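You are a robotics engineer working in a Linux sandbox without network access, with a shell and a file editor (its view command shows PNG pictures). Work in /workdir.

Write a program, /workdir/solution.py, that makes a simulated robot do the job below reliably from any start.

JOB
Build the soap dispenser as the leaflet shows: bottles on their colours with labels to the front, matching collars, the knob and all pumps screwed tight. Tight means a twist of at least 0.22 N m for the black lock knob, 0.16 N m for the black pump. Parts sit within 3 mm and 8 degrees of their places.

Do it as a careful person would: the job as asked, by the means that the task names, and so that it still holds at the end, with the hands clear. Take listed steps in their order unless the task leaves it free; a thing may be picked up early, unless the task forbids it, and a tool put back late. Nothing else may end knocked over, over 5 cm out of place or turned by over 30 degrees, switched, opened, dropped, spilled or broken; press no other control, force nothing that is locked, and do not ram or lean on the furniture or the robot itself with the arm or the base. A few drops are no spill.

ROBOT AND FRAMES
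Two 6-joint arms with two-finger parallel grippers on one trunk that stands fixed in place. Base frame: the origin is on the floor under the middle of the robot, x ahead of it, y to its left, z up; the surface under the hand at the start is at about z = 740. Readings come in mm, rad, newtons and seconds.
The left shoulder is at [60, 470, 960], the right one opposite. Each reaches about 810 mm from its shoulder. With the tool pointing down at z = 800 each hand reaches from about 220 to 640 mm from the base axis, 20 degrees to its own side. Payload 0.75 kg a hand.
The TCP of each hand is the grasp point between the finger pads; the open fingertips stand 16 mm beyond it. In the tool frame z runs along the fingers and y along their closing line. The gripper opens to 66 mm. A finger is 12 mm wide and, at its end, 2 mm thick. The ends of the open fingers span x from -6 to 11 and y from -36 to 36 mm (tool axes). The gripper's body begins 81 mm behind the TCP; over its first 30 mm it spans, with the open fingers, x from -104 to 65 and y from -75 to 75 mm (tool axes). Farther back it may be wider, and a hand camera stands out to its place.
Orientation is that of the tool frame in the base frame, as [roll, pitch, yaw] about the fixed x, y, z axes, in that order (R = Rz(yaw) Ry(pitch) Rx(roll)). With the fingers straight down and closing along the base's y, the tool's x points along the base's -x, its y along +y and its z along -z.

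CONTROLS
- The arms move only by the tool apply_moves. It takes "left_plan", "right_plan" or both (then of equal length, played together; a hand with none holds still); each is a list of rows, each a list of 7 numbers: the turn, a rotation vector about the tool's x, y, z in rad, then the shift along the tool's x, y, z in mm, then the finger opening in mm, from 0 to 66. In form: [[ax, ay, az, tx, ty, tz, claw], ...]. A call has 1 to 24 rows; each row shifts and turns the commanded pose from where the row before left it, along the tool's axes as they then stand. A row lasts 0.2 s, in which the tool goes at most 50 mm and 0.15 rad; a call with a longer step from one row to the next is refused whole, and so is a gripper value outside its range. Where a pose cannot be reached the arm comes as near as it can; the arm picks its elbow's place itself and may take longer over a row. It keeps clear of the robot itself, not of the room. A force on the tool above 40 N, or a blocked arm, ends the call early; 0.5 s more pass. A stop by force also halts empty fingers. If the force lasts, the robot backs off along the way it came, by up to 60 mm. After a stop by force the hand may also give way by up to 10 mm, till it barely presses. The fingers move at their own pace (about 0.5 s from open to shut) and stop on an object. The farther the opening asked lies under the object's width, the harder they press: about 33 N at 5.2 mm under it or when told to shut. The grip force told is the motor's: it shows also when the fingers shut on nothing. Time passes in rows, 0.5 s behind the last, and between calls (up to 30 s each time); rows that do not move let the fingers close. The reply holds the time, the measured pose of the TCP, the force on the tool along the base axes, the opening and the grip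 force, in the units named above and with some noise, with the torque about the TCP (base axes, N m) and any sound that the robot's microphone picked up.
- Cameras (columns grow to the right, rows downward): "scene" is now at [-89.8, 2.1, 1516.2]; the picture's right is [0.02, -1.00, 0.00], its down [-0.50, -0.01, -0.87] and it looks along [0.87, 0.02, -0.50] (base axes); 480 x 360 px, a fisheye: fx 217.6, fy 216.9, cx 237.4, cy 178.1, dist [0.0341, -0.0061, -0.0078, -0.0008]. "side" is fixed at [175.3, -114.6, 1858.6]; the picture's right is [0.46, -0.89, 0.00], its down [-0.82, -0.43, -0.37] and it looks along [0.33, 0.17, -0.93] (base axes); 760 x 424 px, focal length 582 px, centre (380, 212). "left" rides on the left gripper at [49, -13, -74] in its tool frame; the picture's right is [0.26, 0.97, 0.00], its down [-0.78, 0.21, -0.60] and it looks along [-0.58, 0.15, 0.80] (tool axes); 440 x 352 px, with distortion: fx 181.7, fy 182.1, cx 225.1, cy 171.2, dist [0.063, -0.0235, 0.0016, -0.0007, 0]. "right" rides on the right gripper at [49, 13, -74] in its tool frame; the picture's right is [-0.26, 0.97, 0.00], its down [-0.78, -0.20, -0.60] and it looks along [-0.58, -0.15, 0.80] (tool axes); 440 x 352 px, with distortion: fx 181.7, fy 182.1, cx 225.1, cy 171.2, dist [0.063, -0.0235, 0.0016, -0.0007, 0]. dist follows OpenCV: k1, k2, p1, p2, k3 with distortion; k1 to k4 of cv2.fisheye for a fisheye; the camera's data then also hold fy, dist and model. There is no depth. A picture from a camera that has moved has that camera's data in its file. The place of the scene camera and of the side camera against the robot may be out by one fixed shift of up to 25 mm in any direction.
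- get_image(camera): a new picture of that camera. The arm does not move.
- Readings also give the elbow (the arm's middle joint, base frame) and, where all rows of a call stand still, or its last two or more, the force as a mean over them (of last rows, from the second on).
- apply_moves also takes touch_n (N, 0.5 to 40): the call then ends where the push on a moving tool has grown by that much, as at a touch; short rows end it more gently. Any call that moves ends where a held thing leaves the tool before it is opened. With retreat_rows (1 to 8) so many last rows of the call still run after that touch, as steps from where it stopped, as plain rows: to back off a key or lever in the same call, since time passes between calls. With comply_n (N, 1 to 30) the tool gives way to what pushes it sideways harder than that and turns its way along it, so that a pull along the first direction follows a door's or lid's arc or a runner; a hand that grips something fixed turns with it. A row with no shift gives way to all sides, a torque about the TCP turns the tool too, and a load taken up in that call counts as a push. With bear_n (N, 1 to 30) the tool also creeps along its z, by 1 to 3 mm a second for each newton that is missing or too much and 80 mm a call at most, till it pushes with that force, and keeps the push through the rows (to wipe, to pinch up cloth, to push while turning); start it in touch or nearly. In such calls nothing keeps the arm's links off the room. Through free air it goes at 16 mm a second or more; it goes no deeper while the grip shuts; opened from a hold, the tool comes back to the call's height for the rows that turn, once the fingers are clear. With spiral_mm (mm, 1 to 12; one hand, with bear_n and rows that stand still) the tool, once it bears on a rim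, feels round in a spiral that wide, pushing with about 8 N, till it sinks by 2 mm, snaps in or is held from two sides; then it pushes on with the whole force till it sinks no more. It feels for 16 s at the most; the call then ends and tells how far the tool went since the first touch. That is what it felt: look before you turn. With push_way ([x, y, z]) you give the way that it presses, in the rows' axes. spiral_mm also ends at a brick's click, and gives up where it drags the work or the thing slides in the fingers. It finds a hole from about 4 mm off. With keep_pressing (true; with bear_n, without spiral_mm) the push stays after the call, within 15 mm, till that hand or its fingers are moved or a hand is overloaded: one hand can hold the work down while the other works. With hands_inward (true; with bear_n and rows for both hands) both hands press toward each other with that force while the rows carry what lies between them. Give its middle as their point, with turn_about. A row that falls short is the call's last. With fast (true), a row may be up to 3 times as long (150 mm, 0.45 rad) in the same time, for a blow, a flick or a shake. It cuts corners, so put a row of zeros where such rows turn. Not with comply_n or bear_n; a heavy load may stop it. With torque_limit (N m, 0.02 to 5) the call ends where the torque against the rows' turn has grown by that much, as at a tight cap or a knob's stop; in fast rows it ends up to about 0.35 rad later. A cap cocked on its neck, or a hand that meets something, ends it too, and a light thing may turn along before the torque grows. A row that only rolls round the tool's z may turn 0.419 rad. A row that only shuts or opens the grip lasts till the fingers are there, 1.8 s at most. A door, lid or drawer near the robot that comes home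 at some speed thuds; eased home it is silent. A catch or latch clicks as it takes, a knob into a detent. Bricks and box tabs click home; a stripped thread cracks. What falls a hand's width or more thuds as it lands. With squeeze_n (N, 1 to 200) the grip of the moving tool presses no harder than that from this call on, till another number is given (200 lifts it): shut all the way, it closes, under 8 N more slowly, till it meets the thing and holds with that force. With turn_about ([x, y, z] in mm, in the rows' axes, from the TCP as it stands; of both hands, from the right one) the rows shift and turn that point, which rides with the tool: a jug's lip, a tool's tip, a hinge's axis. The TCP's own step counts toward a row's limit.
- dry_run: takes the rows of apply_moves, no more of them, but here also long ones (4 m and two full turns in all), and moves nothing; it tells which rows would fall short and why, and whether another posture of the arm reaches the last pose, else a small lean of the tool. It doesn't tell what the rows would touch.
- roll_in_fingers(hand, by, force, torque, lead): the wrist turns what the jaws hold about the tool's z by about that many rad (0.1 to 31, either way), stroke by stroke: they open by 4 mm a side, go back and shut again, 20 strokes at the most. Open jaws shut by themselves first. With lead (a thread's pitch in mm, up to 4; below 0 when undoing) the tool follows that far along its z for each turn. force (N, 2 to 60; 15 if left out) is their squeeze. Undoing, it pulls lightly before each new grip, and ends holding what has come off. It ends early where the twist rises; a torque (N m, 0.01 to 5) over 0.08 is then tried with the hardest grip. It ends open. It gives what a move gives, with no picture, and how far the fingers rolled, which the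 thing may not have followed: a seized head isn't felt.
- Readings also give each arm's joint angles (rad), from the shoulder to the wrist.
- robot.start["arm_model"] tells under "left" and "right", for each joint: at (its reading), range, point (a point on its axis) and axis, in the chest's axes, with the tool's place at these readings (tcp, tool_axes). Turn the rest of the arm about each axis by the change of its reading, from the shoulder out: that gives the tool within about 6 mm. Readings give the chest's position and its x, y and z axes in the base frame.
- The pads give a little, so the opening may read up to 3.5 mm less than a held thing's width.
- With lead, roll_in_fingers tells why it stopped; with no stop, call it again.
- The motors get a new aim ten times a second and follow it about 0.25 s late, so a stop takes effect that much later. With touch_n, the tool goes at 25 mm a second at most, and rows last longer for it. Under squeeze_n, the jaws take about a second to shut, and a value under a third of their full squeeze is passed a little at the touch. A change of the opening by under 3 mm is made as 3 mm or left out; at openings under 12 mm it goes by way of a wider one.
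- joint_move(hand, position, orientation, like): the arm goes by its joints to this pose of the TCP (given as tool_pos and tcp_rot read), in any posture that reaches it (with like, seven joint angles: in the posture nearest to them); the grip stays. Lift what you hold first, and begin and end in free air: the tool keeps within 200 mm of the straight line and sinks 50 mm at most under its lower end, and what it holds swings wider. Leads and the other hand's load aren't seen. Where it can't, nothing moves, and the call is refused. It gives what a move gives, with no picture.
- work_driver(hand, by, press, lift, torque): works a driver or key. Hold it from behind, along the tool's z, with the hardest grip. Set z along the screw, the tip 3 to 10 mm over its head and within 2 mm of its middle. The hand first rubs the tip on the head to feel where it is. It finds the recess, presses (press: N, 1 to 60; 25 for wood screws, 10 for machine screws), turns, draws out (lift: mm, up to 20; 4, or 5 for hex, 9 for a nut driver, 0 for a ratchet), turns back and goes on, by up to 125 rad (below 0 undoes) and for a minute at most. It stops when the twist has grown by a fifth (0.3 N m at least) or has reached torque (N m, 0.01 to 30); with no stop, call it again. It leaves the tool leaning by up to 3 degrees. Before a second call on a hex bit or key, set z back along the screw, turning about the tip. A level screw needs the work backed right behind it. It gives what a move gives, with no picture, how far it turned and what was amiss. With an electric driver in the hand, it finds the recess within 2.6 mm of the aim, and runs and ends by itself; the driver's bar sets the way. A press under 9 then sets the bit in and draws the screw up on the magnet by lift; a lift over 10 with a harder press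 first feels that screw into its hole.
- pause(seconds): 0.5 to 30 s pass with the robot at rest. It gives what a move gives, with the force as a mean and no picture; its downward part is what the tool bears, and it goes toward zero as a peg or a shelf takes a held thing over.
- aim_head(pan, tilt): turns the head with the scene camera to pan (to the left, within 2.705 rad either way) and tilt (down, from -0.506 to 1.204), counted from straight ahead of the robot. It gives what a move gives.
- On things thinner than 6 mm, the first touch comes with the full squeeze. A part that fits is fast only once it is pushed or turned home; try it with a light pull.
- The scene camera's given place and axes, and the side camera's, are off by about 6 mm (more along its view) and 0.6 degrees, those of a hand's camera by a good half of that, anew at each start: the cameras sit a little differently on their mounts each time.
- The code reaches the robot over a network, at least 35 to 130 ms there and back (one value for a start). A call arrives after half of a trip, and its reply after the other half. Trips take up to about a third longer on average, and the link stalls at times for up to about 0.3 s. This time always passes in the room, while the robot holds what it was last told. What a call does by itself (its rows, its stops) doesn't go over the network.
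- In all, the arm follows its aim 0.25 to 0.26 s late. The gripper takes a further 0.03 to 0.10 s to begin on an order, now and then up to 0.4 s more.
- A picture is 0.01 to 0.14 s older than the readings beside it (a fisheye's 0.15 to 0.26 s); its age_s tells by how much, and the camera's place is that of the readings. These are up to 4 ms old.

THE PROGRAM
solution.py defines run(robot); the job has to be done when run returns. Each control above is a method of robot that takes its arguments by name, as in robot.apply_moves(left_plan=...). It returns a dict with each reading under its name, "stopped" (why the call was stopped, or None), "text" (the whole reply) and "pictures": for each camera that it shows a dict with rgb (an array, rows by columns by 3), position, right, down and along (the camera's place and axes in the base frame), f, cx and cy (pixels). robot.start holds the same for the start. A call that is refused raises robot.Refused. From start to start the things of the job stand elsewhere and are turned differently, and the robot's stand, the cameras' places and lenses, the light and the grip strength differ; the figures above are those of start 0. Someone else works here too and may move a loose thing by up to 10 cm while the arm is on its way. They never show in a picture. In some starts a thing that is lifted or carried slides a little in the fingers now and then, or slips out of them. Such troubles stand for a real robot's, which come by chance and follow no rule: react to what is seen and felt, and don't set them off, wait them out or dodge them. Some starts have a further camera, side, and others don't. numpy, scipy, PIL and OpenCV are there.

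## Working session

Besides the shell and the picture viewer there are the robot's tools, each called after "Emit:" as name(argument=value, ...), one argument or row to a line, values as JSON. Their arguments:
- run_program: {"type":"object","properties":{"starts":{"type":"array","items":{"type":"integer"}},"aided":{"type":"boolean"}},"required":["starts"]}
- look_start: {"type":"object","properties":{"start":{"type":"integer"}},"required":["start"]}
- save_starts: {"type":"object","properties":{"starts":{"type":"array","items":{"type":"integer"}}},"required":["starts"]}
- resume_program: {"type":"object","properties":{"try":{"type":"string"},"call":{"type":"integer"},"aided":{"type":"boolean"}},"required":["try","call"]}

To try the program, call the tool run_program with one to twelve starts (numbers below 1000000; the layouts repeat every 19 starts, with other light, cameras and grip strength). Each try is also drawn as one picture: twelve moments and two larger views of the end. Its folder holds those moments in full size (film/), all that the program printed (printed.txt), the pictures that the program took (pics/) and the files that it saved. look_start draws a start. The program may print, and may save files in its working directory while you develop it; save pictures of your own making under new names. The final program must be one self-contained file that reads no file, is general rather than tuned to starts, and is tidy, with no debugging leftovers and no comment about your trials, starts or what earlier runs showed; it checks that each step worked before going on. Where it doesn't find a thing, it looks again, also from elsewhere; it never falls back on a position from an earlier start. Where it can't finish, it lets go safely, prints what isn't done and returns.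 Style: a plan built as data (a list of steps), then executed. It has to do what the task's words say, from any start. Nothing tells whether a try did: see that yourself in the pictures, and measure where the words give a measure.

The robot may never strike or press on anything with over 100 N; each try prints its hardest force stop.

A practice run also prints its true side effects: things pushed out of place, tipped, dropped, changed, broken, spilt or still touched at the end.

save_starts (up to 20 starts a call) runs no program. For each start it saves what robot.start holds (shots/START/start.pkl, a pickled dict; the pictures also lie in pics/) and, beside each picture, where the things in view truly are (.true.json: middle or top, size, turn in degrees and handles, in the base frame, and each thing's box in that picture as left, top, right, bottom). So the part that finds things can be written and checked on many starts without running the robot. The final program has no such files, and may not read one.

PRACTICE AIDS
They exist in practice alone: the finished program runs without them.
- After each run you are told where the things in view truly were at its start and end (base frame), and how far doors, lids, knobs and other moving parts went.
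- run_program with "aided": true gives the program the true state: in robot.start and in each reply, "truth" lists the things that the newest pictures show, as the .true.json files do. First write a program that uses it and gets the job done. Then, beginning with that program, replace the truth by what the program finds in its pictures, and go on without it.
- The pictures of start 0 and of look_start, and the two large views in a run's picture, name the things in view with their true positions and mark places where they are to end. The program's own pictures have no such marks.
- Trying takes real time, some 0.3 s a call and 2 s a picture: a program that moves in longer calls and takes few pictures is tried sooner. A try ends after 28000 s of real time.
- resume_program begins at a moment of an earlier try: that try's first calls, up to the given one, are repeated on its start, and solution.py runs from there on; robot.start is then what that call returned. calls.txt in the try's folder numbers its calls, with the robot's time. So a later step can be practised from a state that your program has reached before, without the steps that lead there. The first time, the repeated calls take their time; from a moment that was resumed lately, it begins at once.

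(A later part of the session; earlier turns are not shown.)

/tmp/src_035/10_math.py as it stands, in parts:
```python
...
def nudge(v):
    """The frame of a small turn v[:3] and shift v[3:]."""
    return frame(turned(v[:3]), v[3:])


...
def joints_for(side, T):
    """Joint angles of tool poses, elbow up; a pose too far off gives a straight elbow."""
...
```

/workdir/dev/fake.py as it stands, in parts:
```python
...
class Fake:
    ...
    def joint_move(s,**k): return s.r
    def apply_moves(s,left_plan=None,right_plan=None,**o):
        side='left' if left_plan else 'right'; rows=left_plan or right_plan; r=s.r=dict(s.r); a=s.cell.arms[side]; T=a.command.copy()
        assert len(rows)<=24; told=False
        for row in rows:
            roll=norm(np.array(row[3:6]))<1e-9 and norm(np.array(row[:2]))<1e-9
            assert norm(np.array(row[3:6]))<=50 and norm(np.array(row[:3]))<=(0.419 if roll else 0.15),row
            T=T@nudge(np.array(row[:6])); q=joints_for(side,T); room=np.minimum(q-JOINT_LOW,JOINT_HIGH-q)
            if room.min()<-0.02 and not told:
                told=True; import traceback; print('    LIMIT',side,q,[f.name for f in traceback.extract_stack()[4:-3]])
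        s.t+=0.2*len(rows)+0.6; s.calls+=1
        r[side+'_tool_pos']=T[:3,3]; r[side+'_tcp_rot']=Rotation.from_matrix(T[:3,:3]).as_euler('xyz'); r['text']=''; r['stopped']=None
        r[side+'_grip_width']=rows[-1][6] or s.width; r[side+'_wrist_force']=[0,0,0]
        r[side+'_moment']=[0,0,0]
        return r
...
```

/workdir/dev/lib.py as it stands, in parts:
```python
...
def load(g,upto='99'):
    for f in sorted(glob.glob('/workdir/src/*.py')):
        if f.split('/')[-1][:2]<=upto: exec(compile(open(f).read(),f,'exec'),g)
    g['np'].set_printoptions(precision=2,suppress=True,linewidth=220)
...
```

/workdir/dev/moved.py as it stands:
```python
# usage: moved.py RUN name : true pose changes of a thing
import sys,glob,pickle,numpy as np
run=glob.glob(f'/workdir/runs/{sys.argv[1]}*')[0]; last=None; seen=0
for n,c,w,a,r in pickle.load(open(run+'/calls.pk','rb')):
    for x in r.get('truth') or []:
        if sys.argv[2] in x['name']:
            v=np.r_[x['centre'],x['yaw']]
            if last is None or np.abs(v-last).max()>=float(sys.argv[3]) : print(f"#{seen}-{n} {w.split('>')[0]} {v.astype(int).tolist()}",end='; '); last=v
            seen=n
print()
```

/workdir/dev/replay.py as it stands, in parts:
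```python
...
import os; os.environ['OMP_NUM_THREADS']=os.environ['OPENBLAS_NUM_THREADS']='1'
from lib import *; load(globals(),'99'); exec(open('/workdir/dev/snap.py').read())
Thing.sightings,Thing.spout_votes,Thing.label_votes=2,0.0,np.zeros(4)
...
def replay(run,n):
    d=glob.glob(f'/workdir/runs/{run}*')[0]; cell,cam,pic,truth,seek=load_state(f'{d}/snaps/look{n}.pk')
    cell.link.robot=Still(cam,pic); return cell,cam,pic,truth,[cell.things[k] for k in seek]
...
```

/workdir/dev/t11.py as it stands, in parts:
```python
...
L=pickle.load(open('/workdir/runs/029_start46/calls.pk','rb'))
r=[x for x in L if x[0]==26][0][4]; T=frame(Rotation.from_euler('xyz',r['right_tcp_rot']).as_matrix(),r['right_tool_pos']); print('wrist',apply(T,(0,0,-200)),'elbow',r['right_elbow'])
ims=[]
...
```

Emit:
run_program(
  starts=[227,210,211,212,214,215,216,219,220,222,224,225],
  aided=true,
)

```text
start 227: the program ran to its end; ended at 1491 s after 1085 calls; force stops 0; side effects: none; picture: runs/036_start227/film.png
truly, at the start (base frame, mm): dispenser stand middle [519.0, -20.0, 804.0], turned 70.0 degrees; orange shampoo bottle middle [554.0, 443.0, 803.0], turned -113.0 degrees; green conditioner bottle middle [496.0, 233.0, 803.0], turned -87.0 degrees; blue shower gel bottle middle [620.0, 341.0, 803.0], turned -65.0 degrees; lock plate middle [330.0, 2.0, 756.0], turned -90.0 degrees; orange collar middle [299.0, 194.0, 744.0], turned 156.0 degrees; green collar middle [472.0, 340.0, 744.0], turned -127.0 degrees; blue collar middle [398.0, 222.0, 744.0], turned -121.0 degrees; black lock knob middle [346.0, -210.0, 749.0], turned 103.0 degrees; black pump middle [634.0, -253.0, 823.0], turned -119.0 degrees; black pump middle [610.0, -324.0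, 823.0], turned -103.0 degrees; black pump middle [573.0, -459.0, 754.0], turned -103.0 degrees; oak plate rest middle [309.0, 1.0, 747.0], turned -90.0 degrees; oak pump rack middle [618.0, -325.0, 794.0], turned -109.0 degrees
truly, at the end (base frame, mm): dispenser stand middle [517.0, -16.0, 804.0], turned 71.0 degrees; orange shampoo bottle middle [505.0, -102.0, 814.0], turned 69.0 degrees; green conditioner bottle middle [533.0, -21.0, 814.0], turned 70.0 degrees; blue shower gel bottle middle [561.0, 59.0, 814.0], turned 70.0 degrees; lock plate middle [514.0, -13.0, 852.0], turned 70.0 degrees; orange collar middle [505.0, -101.0, 859.0], turned -136.0 degrees; green collar middle [533.0, -22.0, 859.0], turned -59.0 degrees; blue collar middle [561.0, 60.0, 859.0], turned -20.0 degrees; black lock knob middle [480.0, -3.0, 863.0], turned 10.0 degrees; black pump middle [524.0, -22.0, 838.0], turned -86.0 degrees; black pump middle [556.0, 66.0, 838.0], turned -142.0 degrees; black pump middle [497.0, -98.0, 838.0], turned -119.0 degrees
While trying to screw the lock knob tight: the fingers missed the knob.
While trying to screw the lock knob tight: the fingers missed the knob.
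While trying to screw the lock knob tight: the fingers missed the knob.
While trying to set a pump into the blue bottle: the pump is not as it was seen.
While trying to set a pump into the blue bottle: the pump is not as it was seen.
While trying to screw the pump of the blue bottle tight: the fingers missed the pump.
While trying to screw the pump of the green bottle tight: the fingers missed the pump.
The dispenser is built.

start 210: the program ran to its end; ended at 908 s after 614 calls; force stops 0; side effects: none; picture: runs/036_start210/film.png
truly, at the start (base frame, mm): dispenser stand middle [455.0, -144.0, 804.0], turned 82.0 degrees; orange shampoo bottle middle [494.0, 279.0, 803.0], turned -72.0 degrees; green conditioner bottle middle [474.0, 45.0, 803.0], turned -118.0 degrees; blue shower gel bottle middle [452.0, 187.0, 803.0], turned -90.0 degrees; lock plate middle [276.0, -158.0, 756.0], turned -93.0 degrees; orange collar middle [262.0, 116.0, 744.0], turned -96.0 degrees; green collar middle [327.0, 193.0, 744.0], turned -77.0 degrees; blue collar middle [267.0, 45.0, 744.0], turned 134.0 degrees; black lock knob middle [341.0, -369.0, 749.0], turned 110.0 degrees; black pump middle [581.0, -411.0, 823.0], turned -110.0 degrees; black pump middle [568.0, -484.0, 823.0], turned -94.0 degrees; black pump middle [534.0, -632.0, 754.0], turned -116.0 degrees; oak plate rest middle [254.0, -157.0, 747.0], turned -93.0 degrees
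truly, at the end (base frame, mm): dispenser stand middle [454.0, -143.0, 804.0], turned 83.0 degrees; orange shampoo bottle middle [459.0, -230.0, 814.0], turned 82.0 degrees; green conditioner bottle middle [470.0, -146.0, 814.0], turned 81.0 degrees; blue shower gel bottle middle [481.0, -61.0, 814.0], turned 82.0 degrees; lock plate middle [448.0, -143.0, 852.0], turned 83.0 degrees; orange collar middle [459.0, -230.0, 859.0], turned 137.0 degrees; green collar middle [470.0, -145.0, 859.0], turned -116.0 degrees; blue collar middle [480.0, -61.0, 859.0], turned 60.0 degrees; black lock knob middle [415.0, -139.0, 863.0], turned -108.0 degrees; black pump middle [476.0, -69.0, 838.0], turned -31.0 degrees; black pump middle [473.0, -137.0, 838.0], turned 163.0 degrees; black pump middle [451.0, -233.0, 838.0], turned -74.0 degrees; oak pump rack middle [575.0, -484.0, 794.0], turned -100.0 degrees
The dispenser is built.

start 211: the program ran to its end; ended at 795 s after 534 calls; force stops 0; side effects: none; picture: runs/036_start211/film.png
truly, at the start (base frame, mm): dispenser stand middle [407.0, -165.0, 804.0], turned -96.0 degrees; orange shampoo bottle middle [370.0, 242.0, 803.0], turned -69.0 degrees; green conditioner bottle middle [376.0, 20.0, 803.0], turned -70.0 degrees; blue shower gel bottle middle [460.0, 55.0, 803.0], turned -63.0 degrees; lock plate middle [242.0, -213.0, 756.0], turned -86.0 degrees; orange collar middle [215.0, 14.0, 744.0], turned -139.0 degrees; green collar middle [235.0, 174.0, 744.0], turned -109.0 degrees; blue collar middle [287.0, 16.0, 744.0], turned -56.0 degrees; black lock knob middle [326.0, -472.0, 749.0], turned -111.0 degrees; black pump middle [435.0, -421.0, 823.0], turned -114.0 degrees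; black pump middle [418.0, -494.0, 823.0], turned -98.0 degrees; black pump middle [401.0, -565.0, 823.0], turned -90.0 degrees; oak pump rack middle [426.0, -495.0, 794.0], turned -104.0 degrees; oak plate rest middle [220.0, -215.0, 747.0], turned -86.0 degrees; leaflet middle [654.0, -109.0, 873.0], turned -84.0 degrees
truly, at the end (base frame, mm): dispenser stand middle [405.0, -165.0, 804.0], turned -95.0 degrees; orange shampoo bottle middle [396.0, -78.0, 814.0], turned -96.0 degrees; green conditioner bottle middle [388.0, -163.0, 814.0], turned -97.0 degrees; blue shower gel bottle middle [382.0, -248.0, 814.0], turned -95.0 degrees; lock plate middle [411.0, -165.0, 852.0], turned -94.0 degrees; orange collar middle [397.0, -77.0, 858.0], turned 119.0 degrees; green collar middle [388.0, -163.0, 859.0], turned 14.0 degrees; blue collar middle [382.0, -248.0, 859.0], turned -152.0 degrees; black lock knob middle [444.0, -168.0, 863.0], turned -58.0 degrees; black pump middle [380.0, -161.0, 838.0], turned -106.0 degrees; black pump middle [404.0, -73.0, 838.0], turned 123.0 degrees; black pump middle [373.0, -248.0, 838.0], turned -89.0 degrees; oak pump rack middle [427.0, -496.0, 794.0], turned -103.0 degrees
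While trying to put the green collar on its bottle: the green collar is not as it was seen.
The dispenser is built.

start 212: the program ran to its end; ended at 865 s after 596 calls; force stops 0; side effects: none; picture: runs/036_start212/film.png
truly, at the start (base frame, mm): dispenser stand middle [475.0, -101.0, 804.0], turned -106.0 degrees; orange shampoo bottle middle [454.0, 327.0, 803.0], turned -95.0 degrees; green conditioner bottle middle [528.0, 91.0, 803.0], turned -128.0 degrees; blue shower gel bottle middle [449.0, 224.0, 803.0], turned -79.0 degrees; lock plate middle [288.0, -45.0, 756.0], turned -71.0 degrees; orange collar middle [321.0, 194.0, 744.0], turned -116.0 degrees; green collar middle [334.0, 288.0, 744.0], turned -136.0 degrees; blue collar middle [411.0, 138.0, 744.0], turned -83.0 degrees; black lock knob middle [368.0, -330.0, 749.0], turned -161.0 degrees; black pump middle [522.0, -363.0, 823.0], turned -110.0 degrees; black pump middle [509.0, -436.0, 823.0], turned -94.0 degrees; black pump middle [483.0, -552.0, 754.0], turned 6.0 degrees; oak plate rest middle [267.0, -52.0, 747.0], turned -71.0 degrees; oak pump rack middle [518.0, -437.0, 794.0], turned -100.0 degrees
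truly, at the end (base frame, mm): dispenser stand middle [475.0, -101.0, 804.0], turned -105.0 degrees; orange shampoo bottle middle [480.0, -14.0, 814.0], turned -105.0 degrees; green conditioner bottle middle [458.0, -96.0, 814.0], turned -106.0 degrees; blue shower gel bottle middle [436.0, -179.0, 814.0], turned -107.0 degrees; lock plate middle [479.0, -102.0, 852.0], turned -105.0 degrees; orange collar middle [479.0, -14.0, 859.0], turned 137.0 degrees; green collar middle [458.0, -97.0, 859.0], turned -61.0 degrees; blue collar middle [436.0, -178.0, 859.0], turned -16.0 degrees; black lock knob middle [512.0, -111.0, 863.0], turned -56.0 degrees; black pump middle [450.0, -95.0, 838.0], turned -95.0 degrees; black pump middle [479.0, -5.0, 838.0], turned -175.0 degrees; black pump middle [428.0, -176.0, 838.0], turned -109.0 degrees; oak pump rack middle [522.0, -436.0, 794.0], turned -101.0 degrees
The dispenser is built.

start 214: the program ran to its end; ended at 832 s after 609 calls; force stops 0; side effects: none; picture: runs/036_start214/film.png
truly, at the start (base frame, mm): dispenser stand middle [443.0, -40.0, 804.0], turned -99.0 degrees; orange shampoo bottle middle [435.0, 317.0, 803.0], turned -90.0 degrees; green conditioner bottle middle [496.0, 149.0, 803.0], turned -96.0 degrees; blue shower gel bottle middle [541.0, 298.0, 803.0], turned -161.0 degrees; lock plate middle [279.0, -54.0, 756.0], turned -80.0 degrees; orange collar middle [280.0, 238.0, 744.0], turned -89.0 degrees; green collar middle [340.0, 311.0, 744.0], turned -59.0 degrees; blue collar middle [340.0, 137.0, 744.0], turned -96.0 degrees; black lock knob middle [297.0, -276.0, 749.0], turned 171.0 degrees; black pump middle [553.0, -316.0, 823.0], turned -109.0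 degrees; black pump middle [541.0, -389.0, 823.0], turned -93.0 degrees; black pump middle [524.0, -535.0, 754.0], turned 40.0 degrees; oak plate rest middle [258.0, -58.0, 747.0], turned -80.0 degrees; oak pump rack middle [549.0, -390.0, 794.0], turned -99.0 degrees; leaflet middle [692.0, -11.0, 873.0], turned -97.0 degrees
truly, at the end (base frame, mm): dispenser stand middle [442.0, -40.0, 804.0], turned -99.0 degrees; orange shampoo bottle middle [439.0, 46.0, 814.0], turned -99.0 degrees; green conditioner bottle middle [425.0, -37.0, 814.0], turned -101.0 degrees; blue shower gel bottle middle [411.0, -121.0, 814.0], turned -100.0 degrees; lock plate middle [447.0, -40.0, 852.0], turned -99.0 degrees; orange collar middle [438.0, 47.0, 859.0], turned -39.0 degrees; green collar middle [425.0, -37.0, 859.0], turned -158.0 degrees; blue collar middle [411.0, -121.0, 859.0], turned -174.0 degrees; black lock knob middle [480.0, -46.0, 863.0], turned -59.0 degrees; black pump middle [416.0, -39.0, 838.0], turned -79.0 degrees; black pump middle [439.0, 55.0, 838.0], turned 176.0 degrees; black pump middle [403.0, -123.0, 838.0], turned -77.0 degrees; oak pump rack middle [550.0, -390.0, 794.0], turned -99.0 degrees
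While trying to lay the lock plate over the necks: the plate does not go all the way down.
The dispenser is built.

start 215: the program ran to its end; ended at 826 s after 587 calls; force stops 0; side effects: none; picture: runs/036_start215/film.png
truly, at the start (base frame, mm): dispenser stand middle [481.0, -41.0, 804.0], turned -98.0 degrees; orange shampoo bottle middle [592.0, 250.0, 803.0], turned 91.0 degrees; green conditioner bottle middle [503.0, 159.0, 803.0], turned -91.0 degrees; blue shower gel bottle middle [485.0, 287.0, 803.0], turned 63.0 degrees; lock plate middle [282.0, -103.0, 756.0], turned -105.0 degrees; orange collar middle [311.0, 271.0, 744.0], turned -78.0 degrees; green collar middle [385.0, 387.0, 744.0], turned -90.0 degrees; blue collar middle [351.0, 109.0, 744.0], turned -113.0 degrees; black lock knob middle [282.0, -268.0, 749.0], turned 3.0 degrees; black pump middle [500.0, -300.0, 823.0], turned -107.0 degrees; black pump middle [490.0, -374.0, 823.0], turned -91.0 degrees; black pump middle [467.0, -513.0, 754.0], turned 8.0 degrees; oak plate rest middle [261.0, -97.0, 747.0], turned -105.0 degrees
truly, at the end (base frame, mm): dispenser stand middle [481.0, -41.0, 804.0], turned -98.0 degrees; orange shampoo bottle middle [478.0, 45.0, 814.0], turned -99.0 degrees; green conditioner bottle middle [465.0, -39.0, 814.0], turned -99.0 degrees; blue shower gel bottle middle [452.0, -123.0, 814.0], turned -100.0 degrees; lock plate middle [487.0, -43.0, 852.0], turned -98.0 degrees; orange collar middle [478.0, 45.0, 859.0], turned 123.0 degrees; green collar middle [465.0, -40.0, 859.0], turned -39.0 degrees; blue collar middle [452.0, -123.0, 859.0], turned 149.0 degrees; black lock knob middle [520.0, -47.0,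 863.0], turned -124.0 degrees; black pump middle [478.0, 36.0, 838.0], turned 0.0 degrees; black pump middle [461.0, -46.0, 838.0], turned -30.0 degrees; black pump middle [443.0, -121.0, 838.0], turned -104.0 degrees; oak pump rack middle [499.0, -374.0, 794.0], turned -97.0 degrees
The dispenser is built.

start 216: the program ran to its end; ended at 991 s after 665 calls; force stops 0; side effects: none; picture: runs/036_start216/film.png
truly, at the start (base frame, mm): dispenser stand middle [481.0, -57.0, 804.0], turned -95.0 degrees; orange shampoo bottle middle [475.0, 355.0, 803.0], turned -65.0 degrees; green conditioner bottle middle [441.0, 162.0, 803.0], turned 106.0 degrees; blue shower gel bottle middle [636.0, 163.0, 803.0], turned -47.0 degrees; lock plate middle [325.0, -2.0, 756.0], turned -100.0 degrees; orange collar middle [428.0, 268.0, 744.0], turned -105.0 degrees; green collar middle [289.0, 332.0, 744.0], turned -82.0 degrees; blue collar middle [348.0, 220.0, 744.0], turned -93.0 degrees; black lock knob middle [318.0, -236.0, 749.0], turned 170.0 degrees; black pump middle [487.0, -306.0, 823.0], turned -128.0 degrees; black pump middle [452.0, -371.0, 823.0], turned -112.0 degrees; black pump middle [417.0, -436.0, 823.0], turned -104.0 degrees; oak plate rest middle [304.0, 1.0, 747.0], turned -100.0 degrees; oak pump rack middle [460.0, -375.0, 794.0], turned -118.0 degrees
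truly, at the end (base frame, mm): dispenser stand middle [479.0, -56.0, 804.0], turned -95.0 degrees; orange shampoo bottle middle [469.0, 30.0, 814.0], turned -96.0 degrees; green conditioner bottle middle [462.0, -55.0, 814.0], turned -96.0 degrees; blue shower gel bottle middle [455.0, -139.0, 814.0], turned -95.0 degrees; lock plate middle [483.0, -57.0, 852.0], turned -95.0 degrees; orange collar middle [469.0, 29.0, 859.0], turned 116.0 degrees; green collar middle [462.0, -54.0, 859.0], turned 144.0 degrees; blue collar middle [454.0, -140.0, 859.0], turned -34.0 degrees; black lock knob middle [518.0, -59.0, 863.0], turned 37.0 degrees; black pump middle [456.0, -61.0, 838.0], turned -44.0 degrees; black pump middle [463.0, -141.0, 838.0], turned 78.0 degrees; black pump middle [471.0, 21.0, 838.0], turned 13.0 degrees; oak pump rack middle [466.0, -372.0, 794.0], turned -119.0 degrees
While trying to put the orange collar on its bottle: the orange collar does not go all the way down.
The dispenser is built.

start 219: the program ran to its end; ended at 856 s after 586 calls; force stops 0; side effects: none; picture: runs/036_start219/film.png
truly, at the start (base frame, mm): dispenser stand middle [435.0, -26.0, 804.0], turned -87.0 degrees; orange shampoo bottle middle [573.0, 369.0, 803.0], turned -55.0 degrees; green conditioner bottle middle [568.0, 155.0, 803.0], turned -125.0 degrees; blue shower gel bottle middle [572.0, 272.0, 803.0], turned -5.0 degrees; lock plate middle [280.0, -58.0, 756.0], turned -85.0 degrees; orange collar middle [472.0, 208.0, 744.0], turned -72.0 degrees; green collar middle [352.0, 355.0, 744.0], turned -80.0 degrees; blue collar middle [388.0, 187.0, 744.0], turned -18.0 degrees; black lock knob middle [282.0, -233.0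, 749.0], turned -121.0 degrees; black pump middle [431.0, -313.0, 823.0], turned -110.0 degrees; black pump middle [417.0, -386.0, 823.0], turned -94.0 degrees; black pump middle [405.0, -458.0, 823.0], turned -86.0 degrees; oak plate rest middle [259.0, -60.0, 747.0], turned -85.0 degrees; leaflet middle [653.0, -139.0, 873.0], turned -81.0 degrees; oak pump rack middle [426.0, -387.0, 794.0], turned -100.0 degrees
truly, at the end (base frame, mm): dispenser stand middle [436.0, -27.0, 804.0], turned -88.0 degrees; orange shampoo bottle middle [415.0, 57.0, 814.0], turned -89.0 degrees; green conditioner bottle middle [419.0, -27.0, 814.0], turned -89.0 degrees; blue shower gel bottle middle [421.0, -113.0, 814.0], turned -88.0 degrees; lock plate middle [439.0, -28.0, 852.0], turned -88.0 degrees; orange collar middle [415.0, 57.0, 859.0], turned -9.0 degrees; green collar middle [418.0, -28.0, 859.0], turned -23.0 degrees; blue collar middle [422.0, -113.0, 859.0], turned 66.0 degrees; black lock knob middle [475.0, -25.0, 863.0], turned -37.0 degrees; black pump middle [412.0, 49.0, 838.0], turned -23.0 degrees; black pump middle [421.0, -105.0, 838.0], turned -174.0 degrees; black pump middle [428.0, -27.0, 838.0], turned 90.0 degrees; oak pump rack middle [428.0, -388.0, 794.0], turned -99.0 degrees
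While trying to stand the blue bottle on its colour: the blue bottle does not go all the way down.
The dispenser is built.

start 220: the program ran to its end; ended at 843 s after 565 calls; force stops 0; side effects: none; picture: runs/036_start220/film.png
truly, at the start (base frame, mm): dispenser stand middle [479.0, -132.0, 804.0], turned -84.0 degrees; orange shampoo bottle middle [421.0, 267.0, 803.0], turned -71.0 degrees; green conditioner bottle middle [500.0, 73.0, 803.0], turned -72.0 degrees; blue shower gel bottle middle [439.0, 174.0, 803.0], turned -85.0 degrees; lock plate middle [279.0, -172.0, 756.0], turned -77.0 degrees; orange collar middle [343.0, 166.0, 744.0], turned -112.0 degrees; green collar middle [291.0, 245.0, 744.0], turned -122.0 degrees; blue collar middle [313.0, 79.0, 744.0], turned -138.0 degrees; black lock knob middle [312.0, -342.0, 749.0], turned -79.0 degrees; black pump middle [463.0, -356.0, 823.0], turned -86.0 degrees; black pump middle [481.0, -428.0, 823.0], turned -70.0 degrees; black pump middle [502.0, -637.0, 754.0], turned -115.0 degrees; oak plate rest middle [258.0, -176.0, 747.0], turned -77.0 degrees; oak pump rack middle [489.0, -425.0, 794.0], turned -76.0 degrees
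truly, at the end (base frame, mm): dispenser stand middle [477.0, -131.0, 804.0], turned -83.0 degrees; orange shampoo bottle middle [449.0, -50.0, 814.0], turned -83.0 degrees; green conditioner bottle middle [460.0, -134.0, 814.0], turned -84.0 degrees; blue shower gel bottle middle [470.0, -218.0, 814.0], turned -84.0 degrees; lock plate middle [480.0, -131.0, 852.0], turned -82.0 degrees; orange collar middle [448.0, -49.0, 859.0], turned -48.0 degrees; green collar middle [459.0, -134.0, 859.0], turned 36.0 degrees; blue collar middle [470.0, -218.0, 859.0], turned -99.0 degrees; black lock knob middle [515.0, -127.0, 863.0], turned 157.0 degrees; black pump middle [468.0, -136.0, 838.0], turned 73.0 degrees; black pump middle [440.0, -52.0, 838.0], turned -75.0 degrees; black pump middle [462.0, -213.0, 838.0], turned -127.0 degrees; oak pump rack middle [492.0, -424.0, 794.0], turned -76.0 degrees
The dispenser is built.

start 222: the program ran to its end; ended at 998 s after 731 calls; force stops 0; side effects: none; picture: runs/036_start222/film.png
truly, at the start (base frame, mm): dispenser stand middle [501.0, -40.0, 804.0], turned -102.0 degrees; orange shampoo bottle middle [577.0, 282.0, 803.0], turned -111.0 degrees; green conditioner bottle middle [526.0, 152.0, 803.0], turned -102.0 degrees; blue shower gel bottle middle [415.0, 304.0, 803.0], turned -74.0 degrees; lock plate middle [313.0, -20.0, 756.0], turned -87.0 degrees; orange collar middle [255.0, 201.0, 744.0], turned 54.0 degrees; green collar middle [418.0, 386.0, 744.0], turned -12.0 degrees; blue collar middle [393.0, 167.0, 744.0], turned 155.0 degrees; black lock knob middle [349.0, -299.0, 749.0], turned -119.0 degrees; black pump middle [454.0, -306.0, 823.0], turned -88.0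 degrees; black pump middle [469.0, -379.0, 823.0], turned -72.0 degrees; black pump middle [485.0, -451.0, 823.0], turned -64.0 degrees; oak plate rest middle [292.0, -22.0, 747.0], turned -87.0 degrees; oak pump rack middle [478.0, -377.0, 794.0], turned -78.0 degrees; leaflet middle [711.0, -23.0, 873.0], turned -91.0 degrees
truly, at the end (base frame, mm): dispenser stand middle [500.0, -39.0, 804.0], turned -101.0 degrees; orange shampoo bottle middle [500.0, 48.0, 814.0], turned -103.0 degrees; green conditioner bottle middle [484.0, -36.0, 814.0], turned -103.0 degrees; blue shower gel bottle middle [467.0, -119.0, 814.0], turned -103.0 degrees; lock plate middle [506.0, -41.0, 852.0], turned -101.0 degrees; orange collar middle [500.0, 47.0, 859.0], turned 106.0 degrees; green collar middle [484.0, -36.0, 859.0], turned -147.0 degrees; blue collar middle [467.0, -120.0, 859.0], turned 59.0 degrees; black lock knob middle [539.0, -47.0, 863.0], turned -25.0 degrees; black pump middle [472.0, -126.0, 838.0], turned 39.0 degrees; black pump middle [501.0, 39.0, 838.0], turned 8.0 degrees; black pump middle [490.0, -42.0, 838.0], turned 43.0 degrees; oak pump rack middle [478.0, -377.0, 794.0], turned -78.0 degrees
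While trying to set a pump into the orange bottle: the pump is not as it was seen.
While trying to set a pump into the orange bottle: the pump is not as it was seen.
The dispenser is built.

start 224: the program ran to its end; ended at 1011 s after 644 calls; force stops 0; side effects: none; picture: runs/036_start224/film.png
truly, at the start (base frame, mm): dispenser stand middle [473.0, -81.0, 804.0], turned 88.0 degrees; orange shampoo bottle middle [545.0, 308.0, 803.0], turned -100.0 degrees; green conditioner bottle middle [491.0, 110.0, 803.0], turned -86.0 degrees; blue shower gel bottle middle [419.0, 211.0, 803.0], turned -80.0 degrees; lock plate middle [261.0, -116.0, 756.0], turned -81.0 degrees; orange collar middle [262.0, 185.0, 744.0], turned -66.0 degrees; green collar middle [392.0, 338.0, 744.0], turned -112.0 degrees; blue collar middle [342.0, 110.0, 744.0], turned -68.0 degrees; black lock knob middle [375.0, -225.0, 749.0], turned 173.0 degrees; black pump middle [469.0, -313.0, 754.0], turned -91.0 degrees; black pump middle [454.0, -432.0, 823.0], turned -83.0 degrees; black pump middle [456.0, -505.0, 823.0], turned -75.0 degrees; oak plate rest middle [240.0, -119.0, 747.0], turned -81.0 degrees; oak pump rack middle [463.0, -431.0, 794.0], turned -89.0 degrees; leaflet middle [691.0, -48.0, 873.0], turned -85.0 degrees
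truly, at the end (base frame, mm): dispenser stand middle [470.0, -82.0, 804.0], turned 89.0 degrees; orange shampoo bottle middle [485.0, -167.0, 814.0], turned 87.0 degrees; green conditioner bottle middle [488.0, -82.0, 814.0], turned 87.0 degrees; blue shower gel bottle middle [489.0, 3.0, 814.0], turned 88.0 degrees; lock plate middle [467.0, -81.0, 852.0], turned 89.0 degrees; orange collar middle [485.0, -168.0, 859.0], turned 84.0 degrees; green collar middle [487.0, -82.0, 859.0], turned -52.0 degrees; blue collar middle [489.0, 3.0, 859.0], turned 28.0 degrees; black lock knob middle [431.0, -81.0, 863.0], turned -173.0 degrees; black pump middle [493.0, -162.0, 838.0], turned 124.0 degrees; black pump middle [496.0, -2.0, 838.0], turned 54.0 degrees; black pump middle [496.0, -83.0, 838.0], turned 85.0 degrees; oak pump rack middle [466.0, -432.0, 794.0], turned -89.0 degrees
While trying to set a pump into the blue bottle: the pump is not as it was seen.
While trying to screw the pump of the blue bottle tight: the fingers did not get round the pump.
The dispenser is built.

start 225: the program ran to its end; ended at 838 s after 585 calls; force stops 1, the hardest at 50 N; side effects: none; picture: runs/036_start225/film.png
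truly, at the start (base frame, mm): dispenser stand middle [473.0, -94.0, 804.0], turned -104.0 degrees; orange shampoo bottle middle [544.0, 340.0, 803.0], turned -49.0 degrees; green conditioner bottle middle [442.0, 111.0, 803.0], turned -118.0 degrees; blue shower gel bottle middle [557.0, 240.0, 803.0], turned -81.0 degrees; lock plate middle [293.0, -61.0, 756.0], turned -95.0 degrees; orange collar middle [327.0, 215.0, 744.0], turned -106.0 degrees; green collar middle [318.0, 298.0, 744.0], turned -124.0 degrees; blue collar middle [279.0, 120.0, 744.0], turned -89.0 degrees; black lock knob middle [293.0, -241.0, 749.0], turned -116.0 degrees; black pump middle [518.0, -303.0, 823.0], turned -108.0 degrees; black pump middle [507.0, -377.0, 823.0], turned -92.0 degrees; black pump middle [497.0, -449.0, 823.0], turned -84.0 degrees; oak plate rest middle [272.0, -60.0, 747.0], turned -95.0 degrees; oak pump rack middle [516.0, -377.0, 794.0], turned -98.0 degrees; leaflet middle [698.0, -58.0, 873.0], turned -85.0 degrees
truly, at the end (base frame, mm): dispenser stand middle [473.0, -93.0, 804.0], turned -104.0 degrees; orange shampoo bottle middle [478.0, -6.0, 814.0], turned -105.0 degrees; green conditioner bottle middle [456.0, -89.0, 814.0], turned -106.0 degrees; blue shower gel bottle middle [435.0, -171.0, 814.0], turned -106.0 degrees; lock plate middle [477.0, -94.0, 852.0], turned -104.0 degrees; orange collar middle [477.0, -6.0, 859.0], turned 149.0 degrees; green collar middle [456.0, -89.0, 859.0], turned -51.0 degrees; blue collar middle [435.0, -171.0, 859.0], turned -105.0 degrees; black lock knob middle [510.0, -102.0, 863.0], turned -30.0 degrees; black pump middle [427.0, -167.0, 838.0], turned -115.0 degrees; black pump middle [461.0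, -82.0, 838.0], turned 142.0 degrees; black pump middle [474.0, 2.0, 838.0], turned -156.0 degrees; oak pump rack middle [522.0, -377.0, 794.0], turned -97.0 degrees
While trying to stand the green bottle on its colour: the right arm was stopped on its way.
The dispenser is built.
```

```bash
cd /workdir; python3 /tmp/wr.py 036 | cut -c1-260; grep -B5 -A6 "TROUBLE the right arm was stopped" runs/036_start225/trace.txt | sed 's/  */ /g' | cut -c1-330
```

```text
036_start210 grip 24.9
   5 [r 0.00/5.7].[r 0.00/5.7].......... <-0.01:37,32,37> 
   10 [r 0.14/5.6]..... <0.09:17,28,34> 
   12 [r 0.00/5.6]..... <-0.00:14,14,21,20,28,34> 
   14 [r 0.00/5.7].... <-0.00:9,13,16,13,18,19,23,31> 
036_start211 grip 26.6
   5 [r 0.00/5.6].[r 0.00/5.6]......... <-0.01:16,35,41> 
   10 [r 0.00/5.6]..... <0.00:9,33,34> 
   12 [r 0.00/5.6]..... <0.01:-3,28,40> 
   14 [r 0.00/5.6].... <0.00:5,27,27,27> 
036_start212 grip 27.0
   5 [r 0.00/5.6].[r 0.00/5.6].......... <0.02:17,32,39> 
   10 [r 0.21/5.6]..... <0.17:25,26,28> 
   12 [r 0.00/5.6]..... <0.00:19,26,21,24,15,20,17,21,21,23,25,30> 
   14 [r 0.00/5.6]..... <-0.00:17,30,34> 
036_start214 grip 22.2
   5 [r 0.14/1.2]..[r 0.14/5.7]........ <-0.13:33,35,37> 
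   10 [l 0.00/5.4]..... <0.01:12,14,23,32,34> 
   12 [r 0.00/5.6]..... <-0.00:12,24,32,34> 
   14 [r 0.00/5.7]..... <0.01:6,25,31,28> 
036_start215 grip 32.5
   5 [r 0.21/0.7]...[r 0.21/5.6]......... <-0.19:27,30,41> 
   10 [l 0.14/5.6]..... <0.11:31,39> 
   12 [r 0.07/5.6]..... <0.05:14,26,33> 
   14 [r 0.00/5.6].... <-0.00:19,21,17,20,25,27,25> 
036_start216 grip 30.1
   5 [r 0.14/1.2]..[r 0.14/5.4].......... <0.08:5,21,22,27,30,34,28,31> 
   10 [l 0.14/5.6]............ <0.09:19,24,26,32> 
   12 [r 0.00/5.5]..... <0.00:32> 
   14 [r 0.00/5.7].... <-0.00:7,8,8,14,19,21,30,31> 
036_start219 grip 32.6
   5 [r 0.14/1.2]..[r 0.21/5.7]......... <-0.20:30,27,34,40> 
   10 [l 0.00/5.7]..... <0.00:16,26,34> 
   12 [r 0.00/5.4]...... <-0.00:22,27,33> 
   14 [r 0.00/5.7]..... <-0.00:6,26,39> 
036_start220 grip 30.2
   5 [r 0.00/5.6].[r 0.00/5.6]......... <0.01:17,27,35,30,30> 
   10 [r 0.07/5.6]..... <0.03:19,27,26,31> 
   12 [r 0.00/5.6]..... <0.01:35> 
   14 [r 0.00/5.6]..... <-0.00:17,35> 
036_start222 grip 23.3
   5 [r 0.28/0.5]....[r 0.28/2.4]............... <0.09:28,31,34,36> 
   10 [l 0.21/5.7]..... <0.16:0,25,28,21,28> 
   12 [r 0.14/5.6].... <0.12:15,22,22,28,23,21,24,18,25,16,16,19> . <-0.13:9,22,31> 
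   14 [r 0.00/5.7]..... <0.00:12,31,33> 
036_start224 grip 32.9
   5 [r 0.00/5.6].[r 0.00/5.6]......... <-0.00:14,33,35,41> 
   10 [l 0.28/5.6]..T[l 0.28/5.6].. <0.18:25,26,28> 
   12 [r 0.07/5.6].... <0.02:20,21,24,26,28> 
   14 [r 0.00/5.6]..... <-0.00:7,33> 
036_start225 grip 26.8
   5 [r 0.00/5.6].[r 0.00/5.6].......... <-0.00:14,37> 
   10 [r 0.21/5.5]..... <0.21:24,20,18,25,19,25,28,21> 
   12 [r 0.00/5.6]..... <0.00:17,30,32> 
   14 [r 0.00/5.6]..... <-0.00:14,28,34> 
036_start227 grip 33.1
   5 [r 0.28/0.5]....[r 0.28/2.4]...........T[r 0.28/2.4].T[r 0.28/2.4]T[r 0.28/2.4]... <0.11:42> 
   10 [l 0.36/1.9].....T[l 0.36/1.9]..... <-0.12:28,31,33> 
   12 [r 0.45/1.4].................T[r 0.45/1.4].... <0.17:-9,7,4,10,3,6,6,6,6,5,5,7> ..... <0.08:19,18,30,30,38> 
   14 [r 0.07/5.6].... <0.03:18,20,19,22,23,23,25,28,34> 
#72 t156 grip [1] 0 -> 22.9 F(-7,-12,0) grip 27.1
#74 t158 look r take 0.2s orbo 0.87/19 (2,-3,0|-1) ^grbo 0.94/124 (1,-2,-0|-1) grco 0.89/71 (1,-1,1|0)
#74 t158 plan green bottle right h0 cost 0.3 lean 0.62 
#76 t161 look r put 0.3s orbo 0.92/25 (2,-3,0|-1) ^grbo 0.90/125 (-2,-2,-0|-0) plat 1.00/48 (-1,-2,-0|-1) orco 0.97/37 (0,-1,1|0) grco 1.00/27 (1,-1,1|-0) blco 0.57/63 (-1,-1,1|-0)
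#77 t165 >> put>look_from_behind stops so far: 1, the hardest at 50 N | stopped in row 13 (right hand): the force on the tool passed its limit at 50 N (the readings are from after the stop); the commanded pose is now the measured one
#77 t165 TROUBLE the right arm was stopped on its way
#79 t167 look r recover>recover 0.5s ^grbo 0.75/117 (-3,-1,0|-1 t3:3) orco 0.95/39 (0,-1,1|-0) grco 0.92/28 (1,-1,1|0) blco 0.85/53 (-1,-1,1|-0)
#81 t168 look r recover>recover 0.4s ^grbo 0.75/116 (-3,-2,-0|-1 t4:3) orco 0.96/40 (0,-1,1|0) grco 0.83/30 (1,-1,1|0) blco 0.84/38 (-1,-1,1|0)
#81 t168 plan green bottle right h0 cost 3.3 lean 0.78 via [ 400. -340.]
#85 t179 look r put 0.2s rack 0.81/102 (-5,-3,0|-1) ^grbo 0.79/118 (-4,-2,0|-1) pump 0.99/35 (-7,-2,0|-6) pump 0.00/30 (-5,-0,0|-15) pump 0.66/59 (-4,-1,0|-16)
#87 t181 look r put 0.4s rack 0.82/91 (-5,-3,0|-1) ^grbo 0.79/119 (-5,-3,-0|-1) pump 0.99/50 (-7,-2,0|-5) pump 0.00/21 (-5,-0,0|-15) pump 0.37/42 (-4,-1,0|-16)
#89 t183 grip [1] 50 -> 50.0 F(-2,-0,1) grip 0.1
```

```bash
cd /workdir; python3 dev/calls.py 036_start225 72 81 | cut -c1-190; python3 dev/moved.py 036_start225 "dispenser stand" 1; python3 - <<'E'
import sys,pickle; sys.path.insert(0,'/workdir/dev')
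from replay import *
L=pickle.load(open('/workdir/runs/036_start225/calls.pk','rb'))
cell,cam,*_=replay('036_start225',76)
a=cell.arms['right']; T=a.command.copy()
np.set_printoptions(precision=2,suppress=True,linewidth=150)
for n,c,w,k,r in L:
    if n==77:
        for i,row in enumerate(k['right_plan']):
            T=T@nudge(np.array(row[:6])); print(i+1,T[:3,3].round(),T[:3,2],joints_for('right',T))
        print(r['right_joint angles'],r['right_elbow'])
E
sed -n '/^def route/,$p' src/60_planning.py
```

```text
72 take>grip r 1 pos [436.2 118.1 870.3] rot [-3.056  0.628 -1.955] F [ -7 -12   0] M [0.11, -0.12, -0.01] w 22.9 
73 take>lift r 5 pos [437.9 117.5 909.1] rot [-3.049  0.623 -1.956] F [ 1  3 -4] M [0.15, -0.05, -0.01] w 22.9 
75 put>travel r 13 pos [454.8 -89.  907.3] rot [-3.035  0.592 -1.689] F [ 7  6 -3] M [-0.09, 0.08, 0.09] w 22.9 
77 put>look_from_behind r 13 pos [ 439.1 -173.   992.9] rot [-3.004  0.693 -1.714] F [-3  0  1] M [0.1, 0.02, -0.03] w 23.1 stopped in row 13 (right hand): the force on the tool passed its l
78 recover>recover r 5 pos [ 441.1 -173.7 1033.8] rot [-2.972  0.707 -1.69 ] F [ 1  1 -5] M [0.08, -0.13, -0.11] w 22.9 
80 recover>recover r 2 pos [ 442.8 -174.4 1051.3] rot [-2.935  0.712 -1.667] F [ 2  1 -3] M [0.03, -0.13, -0.04] w 23.0 
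#0-1 survey [473, -94, 804, -104]; #436-437 tighten [473, -93, 804, -104]; 
1 [460. -85. 947.] [ 0.21  0.57 -0.8 ] [ 0.65  0.39  1.55  0.53  0.71 -1.1 ]
2 [460. -84. 973.] [ 0.21  0.57 -0.79] [ 0.65  0.36  1.5   0.49  0.77 -1.05]
3 [ 458.  -86. 1011.] [ 0.21  0.57 -0.8 ] [ 0.65  0.32  1.43  0.44  0.86 -0.98]
4 [ 456. -106. 1041.] [ 0.22  0.56 -0.8 ] [ 0.62  0.26  1.42  0.43  0.94 -0.96]
5 [ 447. -135. 1058.] [ 0.2   0.56 -0.81] [ 0.57  0.19  1.47  0.44  1.01 -0.99]
6 [ 439. -162. 1082.] [ 0.2   0.56 -0.81] [ 0.53  0.11  1.49  0.45  1.08 -1.01]
7 [ 428. -190. 1103.] [ 0.2   0.55 -0.81] [ 0.48  0.03  1.52  0.45  1.14 -1.03]
8 [ 432. -186. 1078.] [ 0.19  0.55 -0.81] [ 0.48  0.06  1.57  0.47  1.09 -1.07]
9 [ 436. -182. 1053.] [ 0.17  0.55 -0.82] [ 0.48  0.09  1.61  0.5   1.04 -1.11]
10 [ 437. -181. 1015.] [ 0.17  0.56 -0.81] [ 0.48  0.12  1.7   0.54  0.94 -1.18]
11 [ 435. -182.  978.] [ 0.17  0.55 -0.82] [ 0.48  0.15  1.78  0.59  0.84 -1.26]
12 [ 433. -186.  952.] [ 0.17  0.54 -0.82] [ 0.48  0.17  1.85  0.62  0.77 -1.32]
13 [ 431. -188.  939.] [ 0.18  0.54 -0.82] [ 0.48  0.18  1.88  0.63  0.73 -1.34]
[0.485, 0.126, 0.0, 1.805, 0.668, 0.766, -1.278] [145.0, -425.2, 1250.0]
def route(arm, scenery, goal, load):
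    """Joint waypoints to a goal that keep the hand and its load (points in the tool's frame) clear."""
    middles, radii, _ = hand_balls(max(arm.width(), arm.claw))
    middles, radii = np.vstack([middles, load]), np.r_[radii, np.zeros(len(load))]

    def leg(a, b, tight_ends):
        rows, poses = path_rows(arm.side, np.linspace(a, b, int(np.abs(b - a).max() / 0.07) + 4))
        balls = apply_each(poses, middles)
        gaps = scenery.gaps(balls, radii, 35.0).min(1)
        sideways = norm(np.diff(poses[:, :2, 3], axis=0)) / 38
        low = ramp((balls[1:, :, 2] - radii).min(1), CRUISE, CRUISE - 40) @ sideways
        lack = min([10.0, *(gaps[end] - 0.3 * abs(gaps[end]) - 0.5 for end in tight_ends)]) - gaps.min()
        return rows.sum() + 1.5 * low + 25 * ramp(gaps[1:], 35, 0) ** 2 @ rows + 300 * (lack > 0) + 1e4 * (lack > 4)

    def stops_near(q):
        pose = forward(arm.side, q)
        inward = unit((shoulder(arm.side) - pose[:3, 3]) * [1, 1, 0])
        poses = [shifted(pose, up * UP + back * inward) for up in (40, 90, 150) for back in (0, 60, 140) if pose[2, 3] + up < 1120]
        stops = [joints_for(arm.side, pose) for pose in (*poses, backed(pose, 60))] + [q - (0, up, 0, 0, 0, 0) for up in (0.15, 0.3)]
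        return [q] + [stop for stop in stops if within_limits(stop - arm.offsets())]

    start, end = arm.joints(), joints_for(arm.side, within_reach(arm.side, goal))
    starts = [(leg(start, stop, [0]), stop) for stop in stops_near(start)]
    ends = [(leg(stop, end, [-1]), stop) for stop in stops_near(end)]
    pairs = sorted(((a + b + np.abs(p - q).max() / 0.16, a + b, p, q) for a, p in starts for b, q in ends), key=lambda pair: pair[0])
    best = 1e4, None
    for least, so_far, p, q in pairs:
        if least < best[0]:
            cost = so_far + leg(p, q, [0] * (p is start) + [-1] * (q is end))
            best = min(best, (cost, [start, p, q, end]), key=lambda option: option[0])
    if best[1] is None:
        raise NoWay("there is no clear way for the arm")
    return best[1]


def timed(side, waypoints):
    """One joint position for each row along waypoints, eased at both ends."""
    path = np.vstack([np.linspace(a, b, 12) for a, b in zip(waypoints, waypoints[1:])])
    times = np.r_[0, np.cumsum(path_rows(side, path)[0])]
    paces = np.r_[0.35, 0.7, np.ones(max(int(times[-1] - 1.0), 0)), 0.7, 0.35]
    moments = np.cumsum(paces) / paces.sum() * times[-1]
    return np.transpose([np.interp(moments, times, joint) for joint in path.T])


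def viewpoints(arm, scenery, points, yaw=None, facing=None, distances=(170, 240, 310)):
    """Tool poses from which the hand's camera sees points well, with their costs, best first."""
    middle, view = points.mean(0), arm.camera.last_open_view
    bearing = np.arctan2(*(middle - shoulder(arm.side))[[1, 0]])
    turns, leans, backs = np.array([(turn, lean, back) for turn in np.arange(-7, 8) * 0.35 for lean in (-0.25, 0.0, 0.25, 0.5, 0.75) for back in distances]).T
    axes = np.array([frame(pointing(bearing + turn, lean), middle) for turn, lean in zip(turns, leans)])
    tools = backed(axes, backs[:, None])
    tools = np.vstack([tools, shifted(tools, tools[:, :3, 0] * backs[:, None] * 0.6)])
    eyes = tools @ inverse(arm.pose()) @ arm.camera.pose()
    local = (points - eyes[:, None, :3, 3]) @ eyes[:, :3, :3]
    shown = (view.pick(view.clear, view.through_lens(local)) > 0) & (local[..., 2] > 40)
    costs = 0.5 * strain(arm, tools) + 6 * (1 - shown.mean(1)) + norm(eyes[:, :3, 3] - middle) / 300
    costs += 0.1 * np.abs(joints_for(arm.side, tools) - arm.joints()).max(1) + 2 * ramp(tools[:, 2, 3], CRUISE + 30, CRUISE - 30)
    if yaw is not None:
        costs += np.tile(np.abs(turns - yaw * SIDE[arm.side]), 2)
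    if facing is not None:
        costs += 8 * ramp(unit(eyes[:, :3, 3] - middle) @ facing, 0.5, 0.1)
    best = [k for k in np.argsort(costs)[:25] if costs[k] < np.inf]
    for k in best:
        depths = scenery.first_hits(eyes[k, :3, 3], points)[1]
        costs[k] += 6 * np.mean(shown[k] & (depths < norm(points - eyes[k, :3, 3]) - 30)) + 2 * crowding(scenery, tools[k], OPEN + 20)
    return sorted(((costs[k], arm, tools[k]) for k in best if costs[k] < np.inf), key=lambda option: option[0])
```

```bash
cd /workdir; for n in $(grep "TROUBLE the fingers missed" runs/036_start227/trace.txt | awk '{print substr($1,2)}'); do awk -v n=$n '{k=substr($1,2)+0} k>=n-16 && k<=n' runs/036_start227/trace.txt | grep -v "grip \[1\] [46]6\|put \[" | sed 's/  */ /g; s/\(or\|gr\|bl\)\(bo\|co\) [^)]*) //g' | cut -c1-200 | tail -6; echo; done;  python3 dev/moved.py 036_start227 "dispenser stand" 2
```

```text
#391 t546 on [1] True 2.40 made 2.39 twist -0.01 lead 15 w 29.4 slant 0.27 F(-3,-6,-1) M(-0.49,0.02,0.01)
#395 t551 on [1] True -2.39 made -2.39 twist -0.02 lead -3 w 46.4 slant -0.26 F(-1,-1,0) M(-0.01,-0.01,-0.02)
#396 t551 look r tighten 0.2s stan 0.46/24 (5,2,-0|0) plat 0.63/95 (5,2,0|1) knob 0.72/50 (5,4,-3|0)
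#402 t557 settle [6] False off 0.4 4mrad z -2.3 q3 0.73
#403 t562 grip [1] 0 -> 35.1 F(3,4,-10) grip 33.3
#403 t562 TROUBLE the fingers missed the knob

#412 t574 on [1] True 2.40 made 2.39 twist 0.11 lead 16 w 28.3 slant 0.24 F(3,3,6) M(-0.60,-0.01,0.10)
#416 t580 on [1] True -2.39 made -2.39 twist 0.01 lead -7 w 46.4 slant -0.25 F(3,4,2) M(-0.05,0.13,0.01)
#417 t580 look r tighten 0.2s stan 0.52/28 (4,2,-0|0) plat 0.61/99 (4,2,0|1) knob 0.71/50 (5,3,-3|0)
#418 t580 settle [1] True off 0.2 9mrad z -1.3 q3 0.72
#419 t586 grip [1] 0 -> 35.1 F(2,1,6) grip 33.0
#419 t586 TROUBLE the fingers missed the knob

#421 t589 grip [1] 59.1 -> 58.9 F(-9,-10,-2) grip 0.0
#422 t590 strokes right lean 0.28 span 2.4
#424 t592 look r tighten 0.2s stan 0.50/32 (4,2,-0|0) plat 0.46/120 (3,1,0|0) knob 0.85/50 (4,3,-3|0)
#428 t597 settle [4] True off 0.7 6mrad z -1.4 q3 0.74
#429 t602 grip [1] 0 -> 35.0 F(-8,-8,2) grip 32.7
#429 t602 TROUBLE the fingers missed the knob

#668 t930 on [1] True 1.38 made 1.36 twist 0.02 lead -31 w 20.7 slant 0.28 F(-1,2,-4) M(-0.22,0.44,0.03)
#672 t936 on [1] True -1.87 made -1.87 twist -0.02 lead 7 w 65.5 slant -0.28 F(4,-3,-1) M(-0.03,-0.04,-0.02)
#673 t936 look l tighten 0.2s rack 1.00/34 (7,3,0|1) stan 0.71/28 (4,3,-0|0) plat 0.30/53 (2,2,-0|0) pump 0.96/81 (3,3,-1|0)
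#678 t946 settle [5] True off 1.0 8mrad z 0.7 q3 0.61
#679 t947 grip [1] 0 -> 44.5 F(9,-5,2) grip 32.7
#679 t947 TROUBLE the fingers missed the pump

#933 t1283 on [1] True 0.31 made 0.28 twist 0.07 lead 25 w 22.2 slant 0.26 F(3,3,1) M(-0.59,0.01,0.06)
#937 t1289 on [1] True -1.37 made -1.37 twist -0.00 lead -8 w 65.9 slant -0.27 F(2,3,-1) M(-0.04,-0.05,0.00)
#938 t1289 look r tighten 0.2s plat 0.64/73 (2,2,-0|1) pump 0.96/76 (2,5,-1|1) pump 0.91/88 (4,5,-2|0) knob 0.95/37 (3,2,-1|-0)
#942 t1296 settle [4] True off 1.2 11mrad z 0.8 q3 0.75
#943 t1298 grip [1] 0 -> 43.9 F(7,9,4) grip 33.3
#943 t1298 TROUBLE the fingers missed the pump

#0-1 survey [519, -20, 804, 70]; #327-328 tighten [517, -20, 804, 70]; #428-429 tighten [519, -18, 804, 70]; #625-626 tighten [518, -16, 804, 70]; 
```

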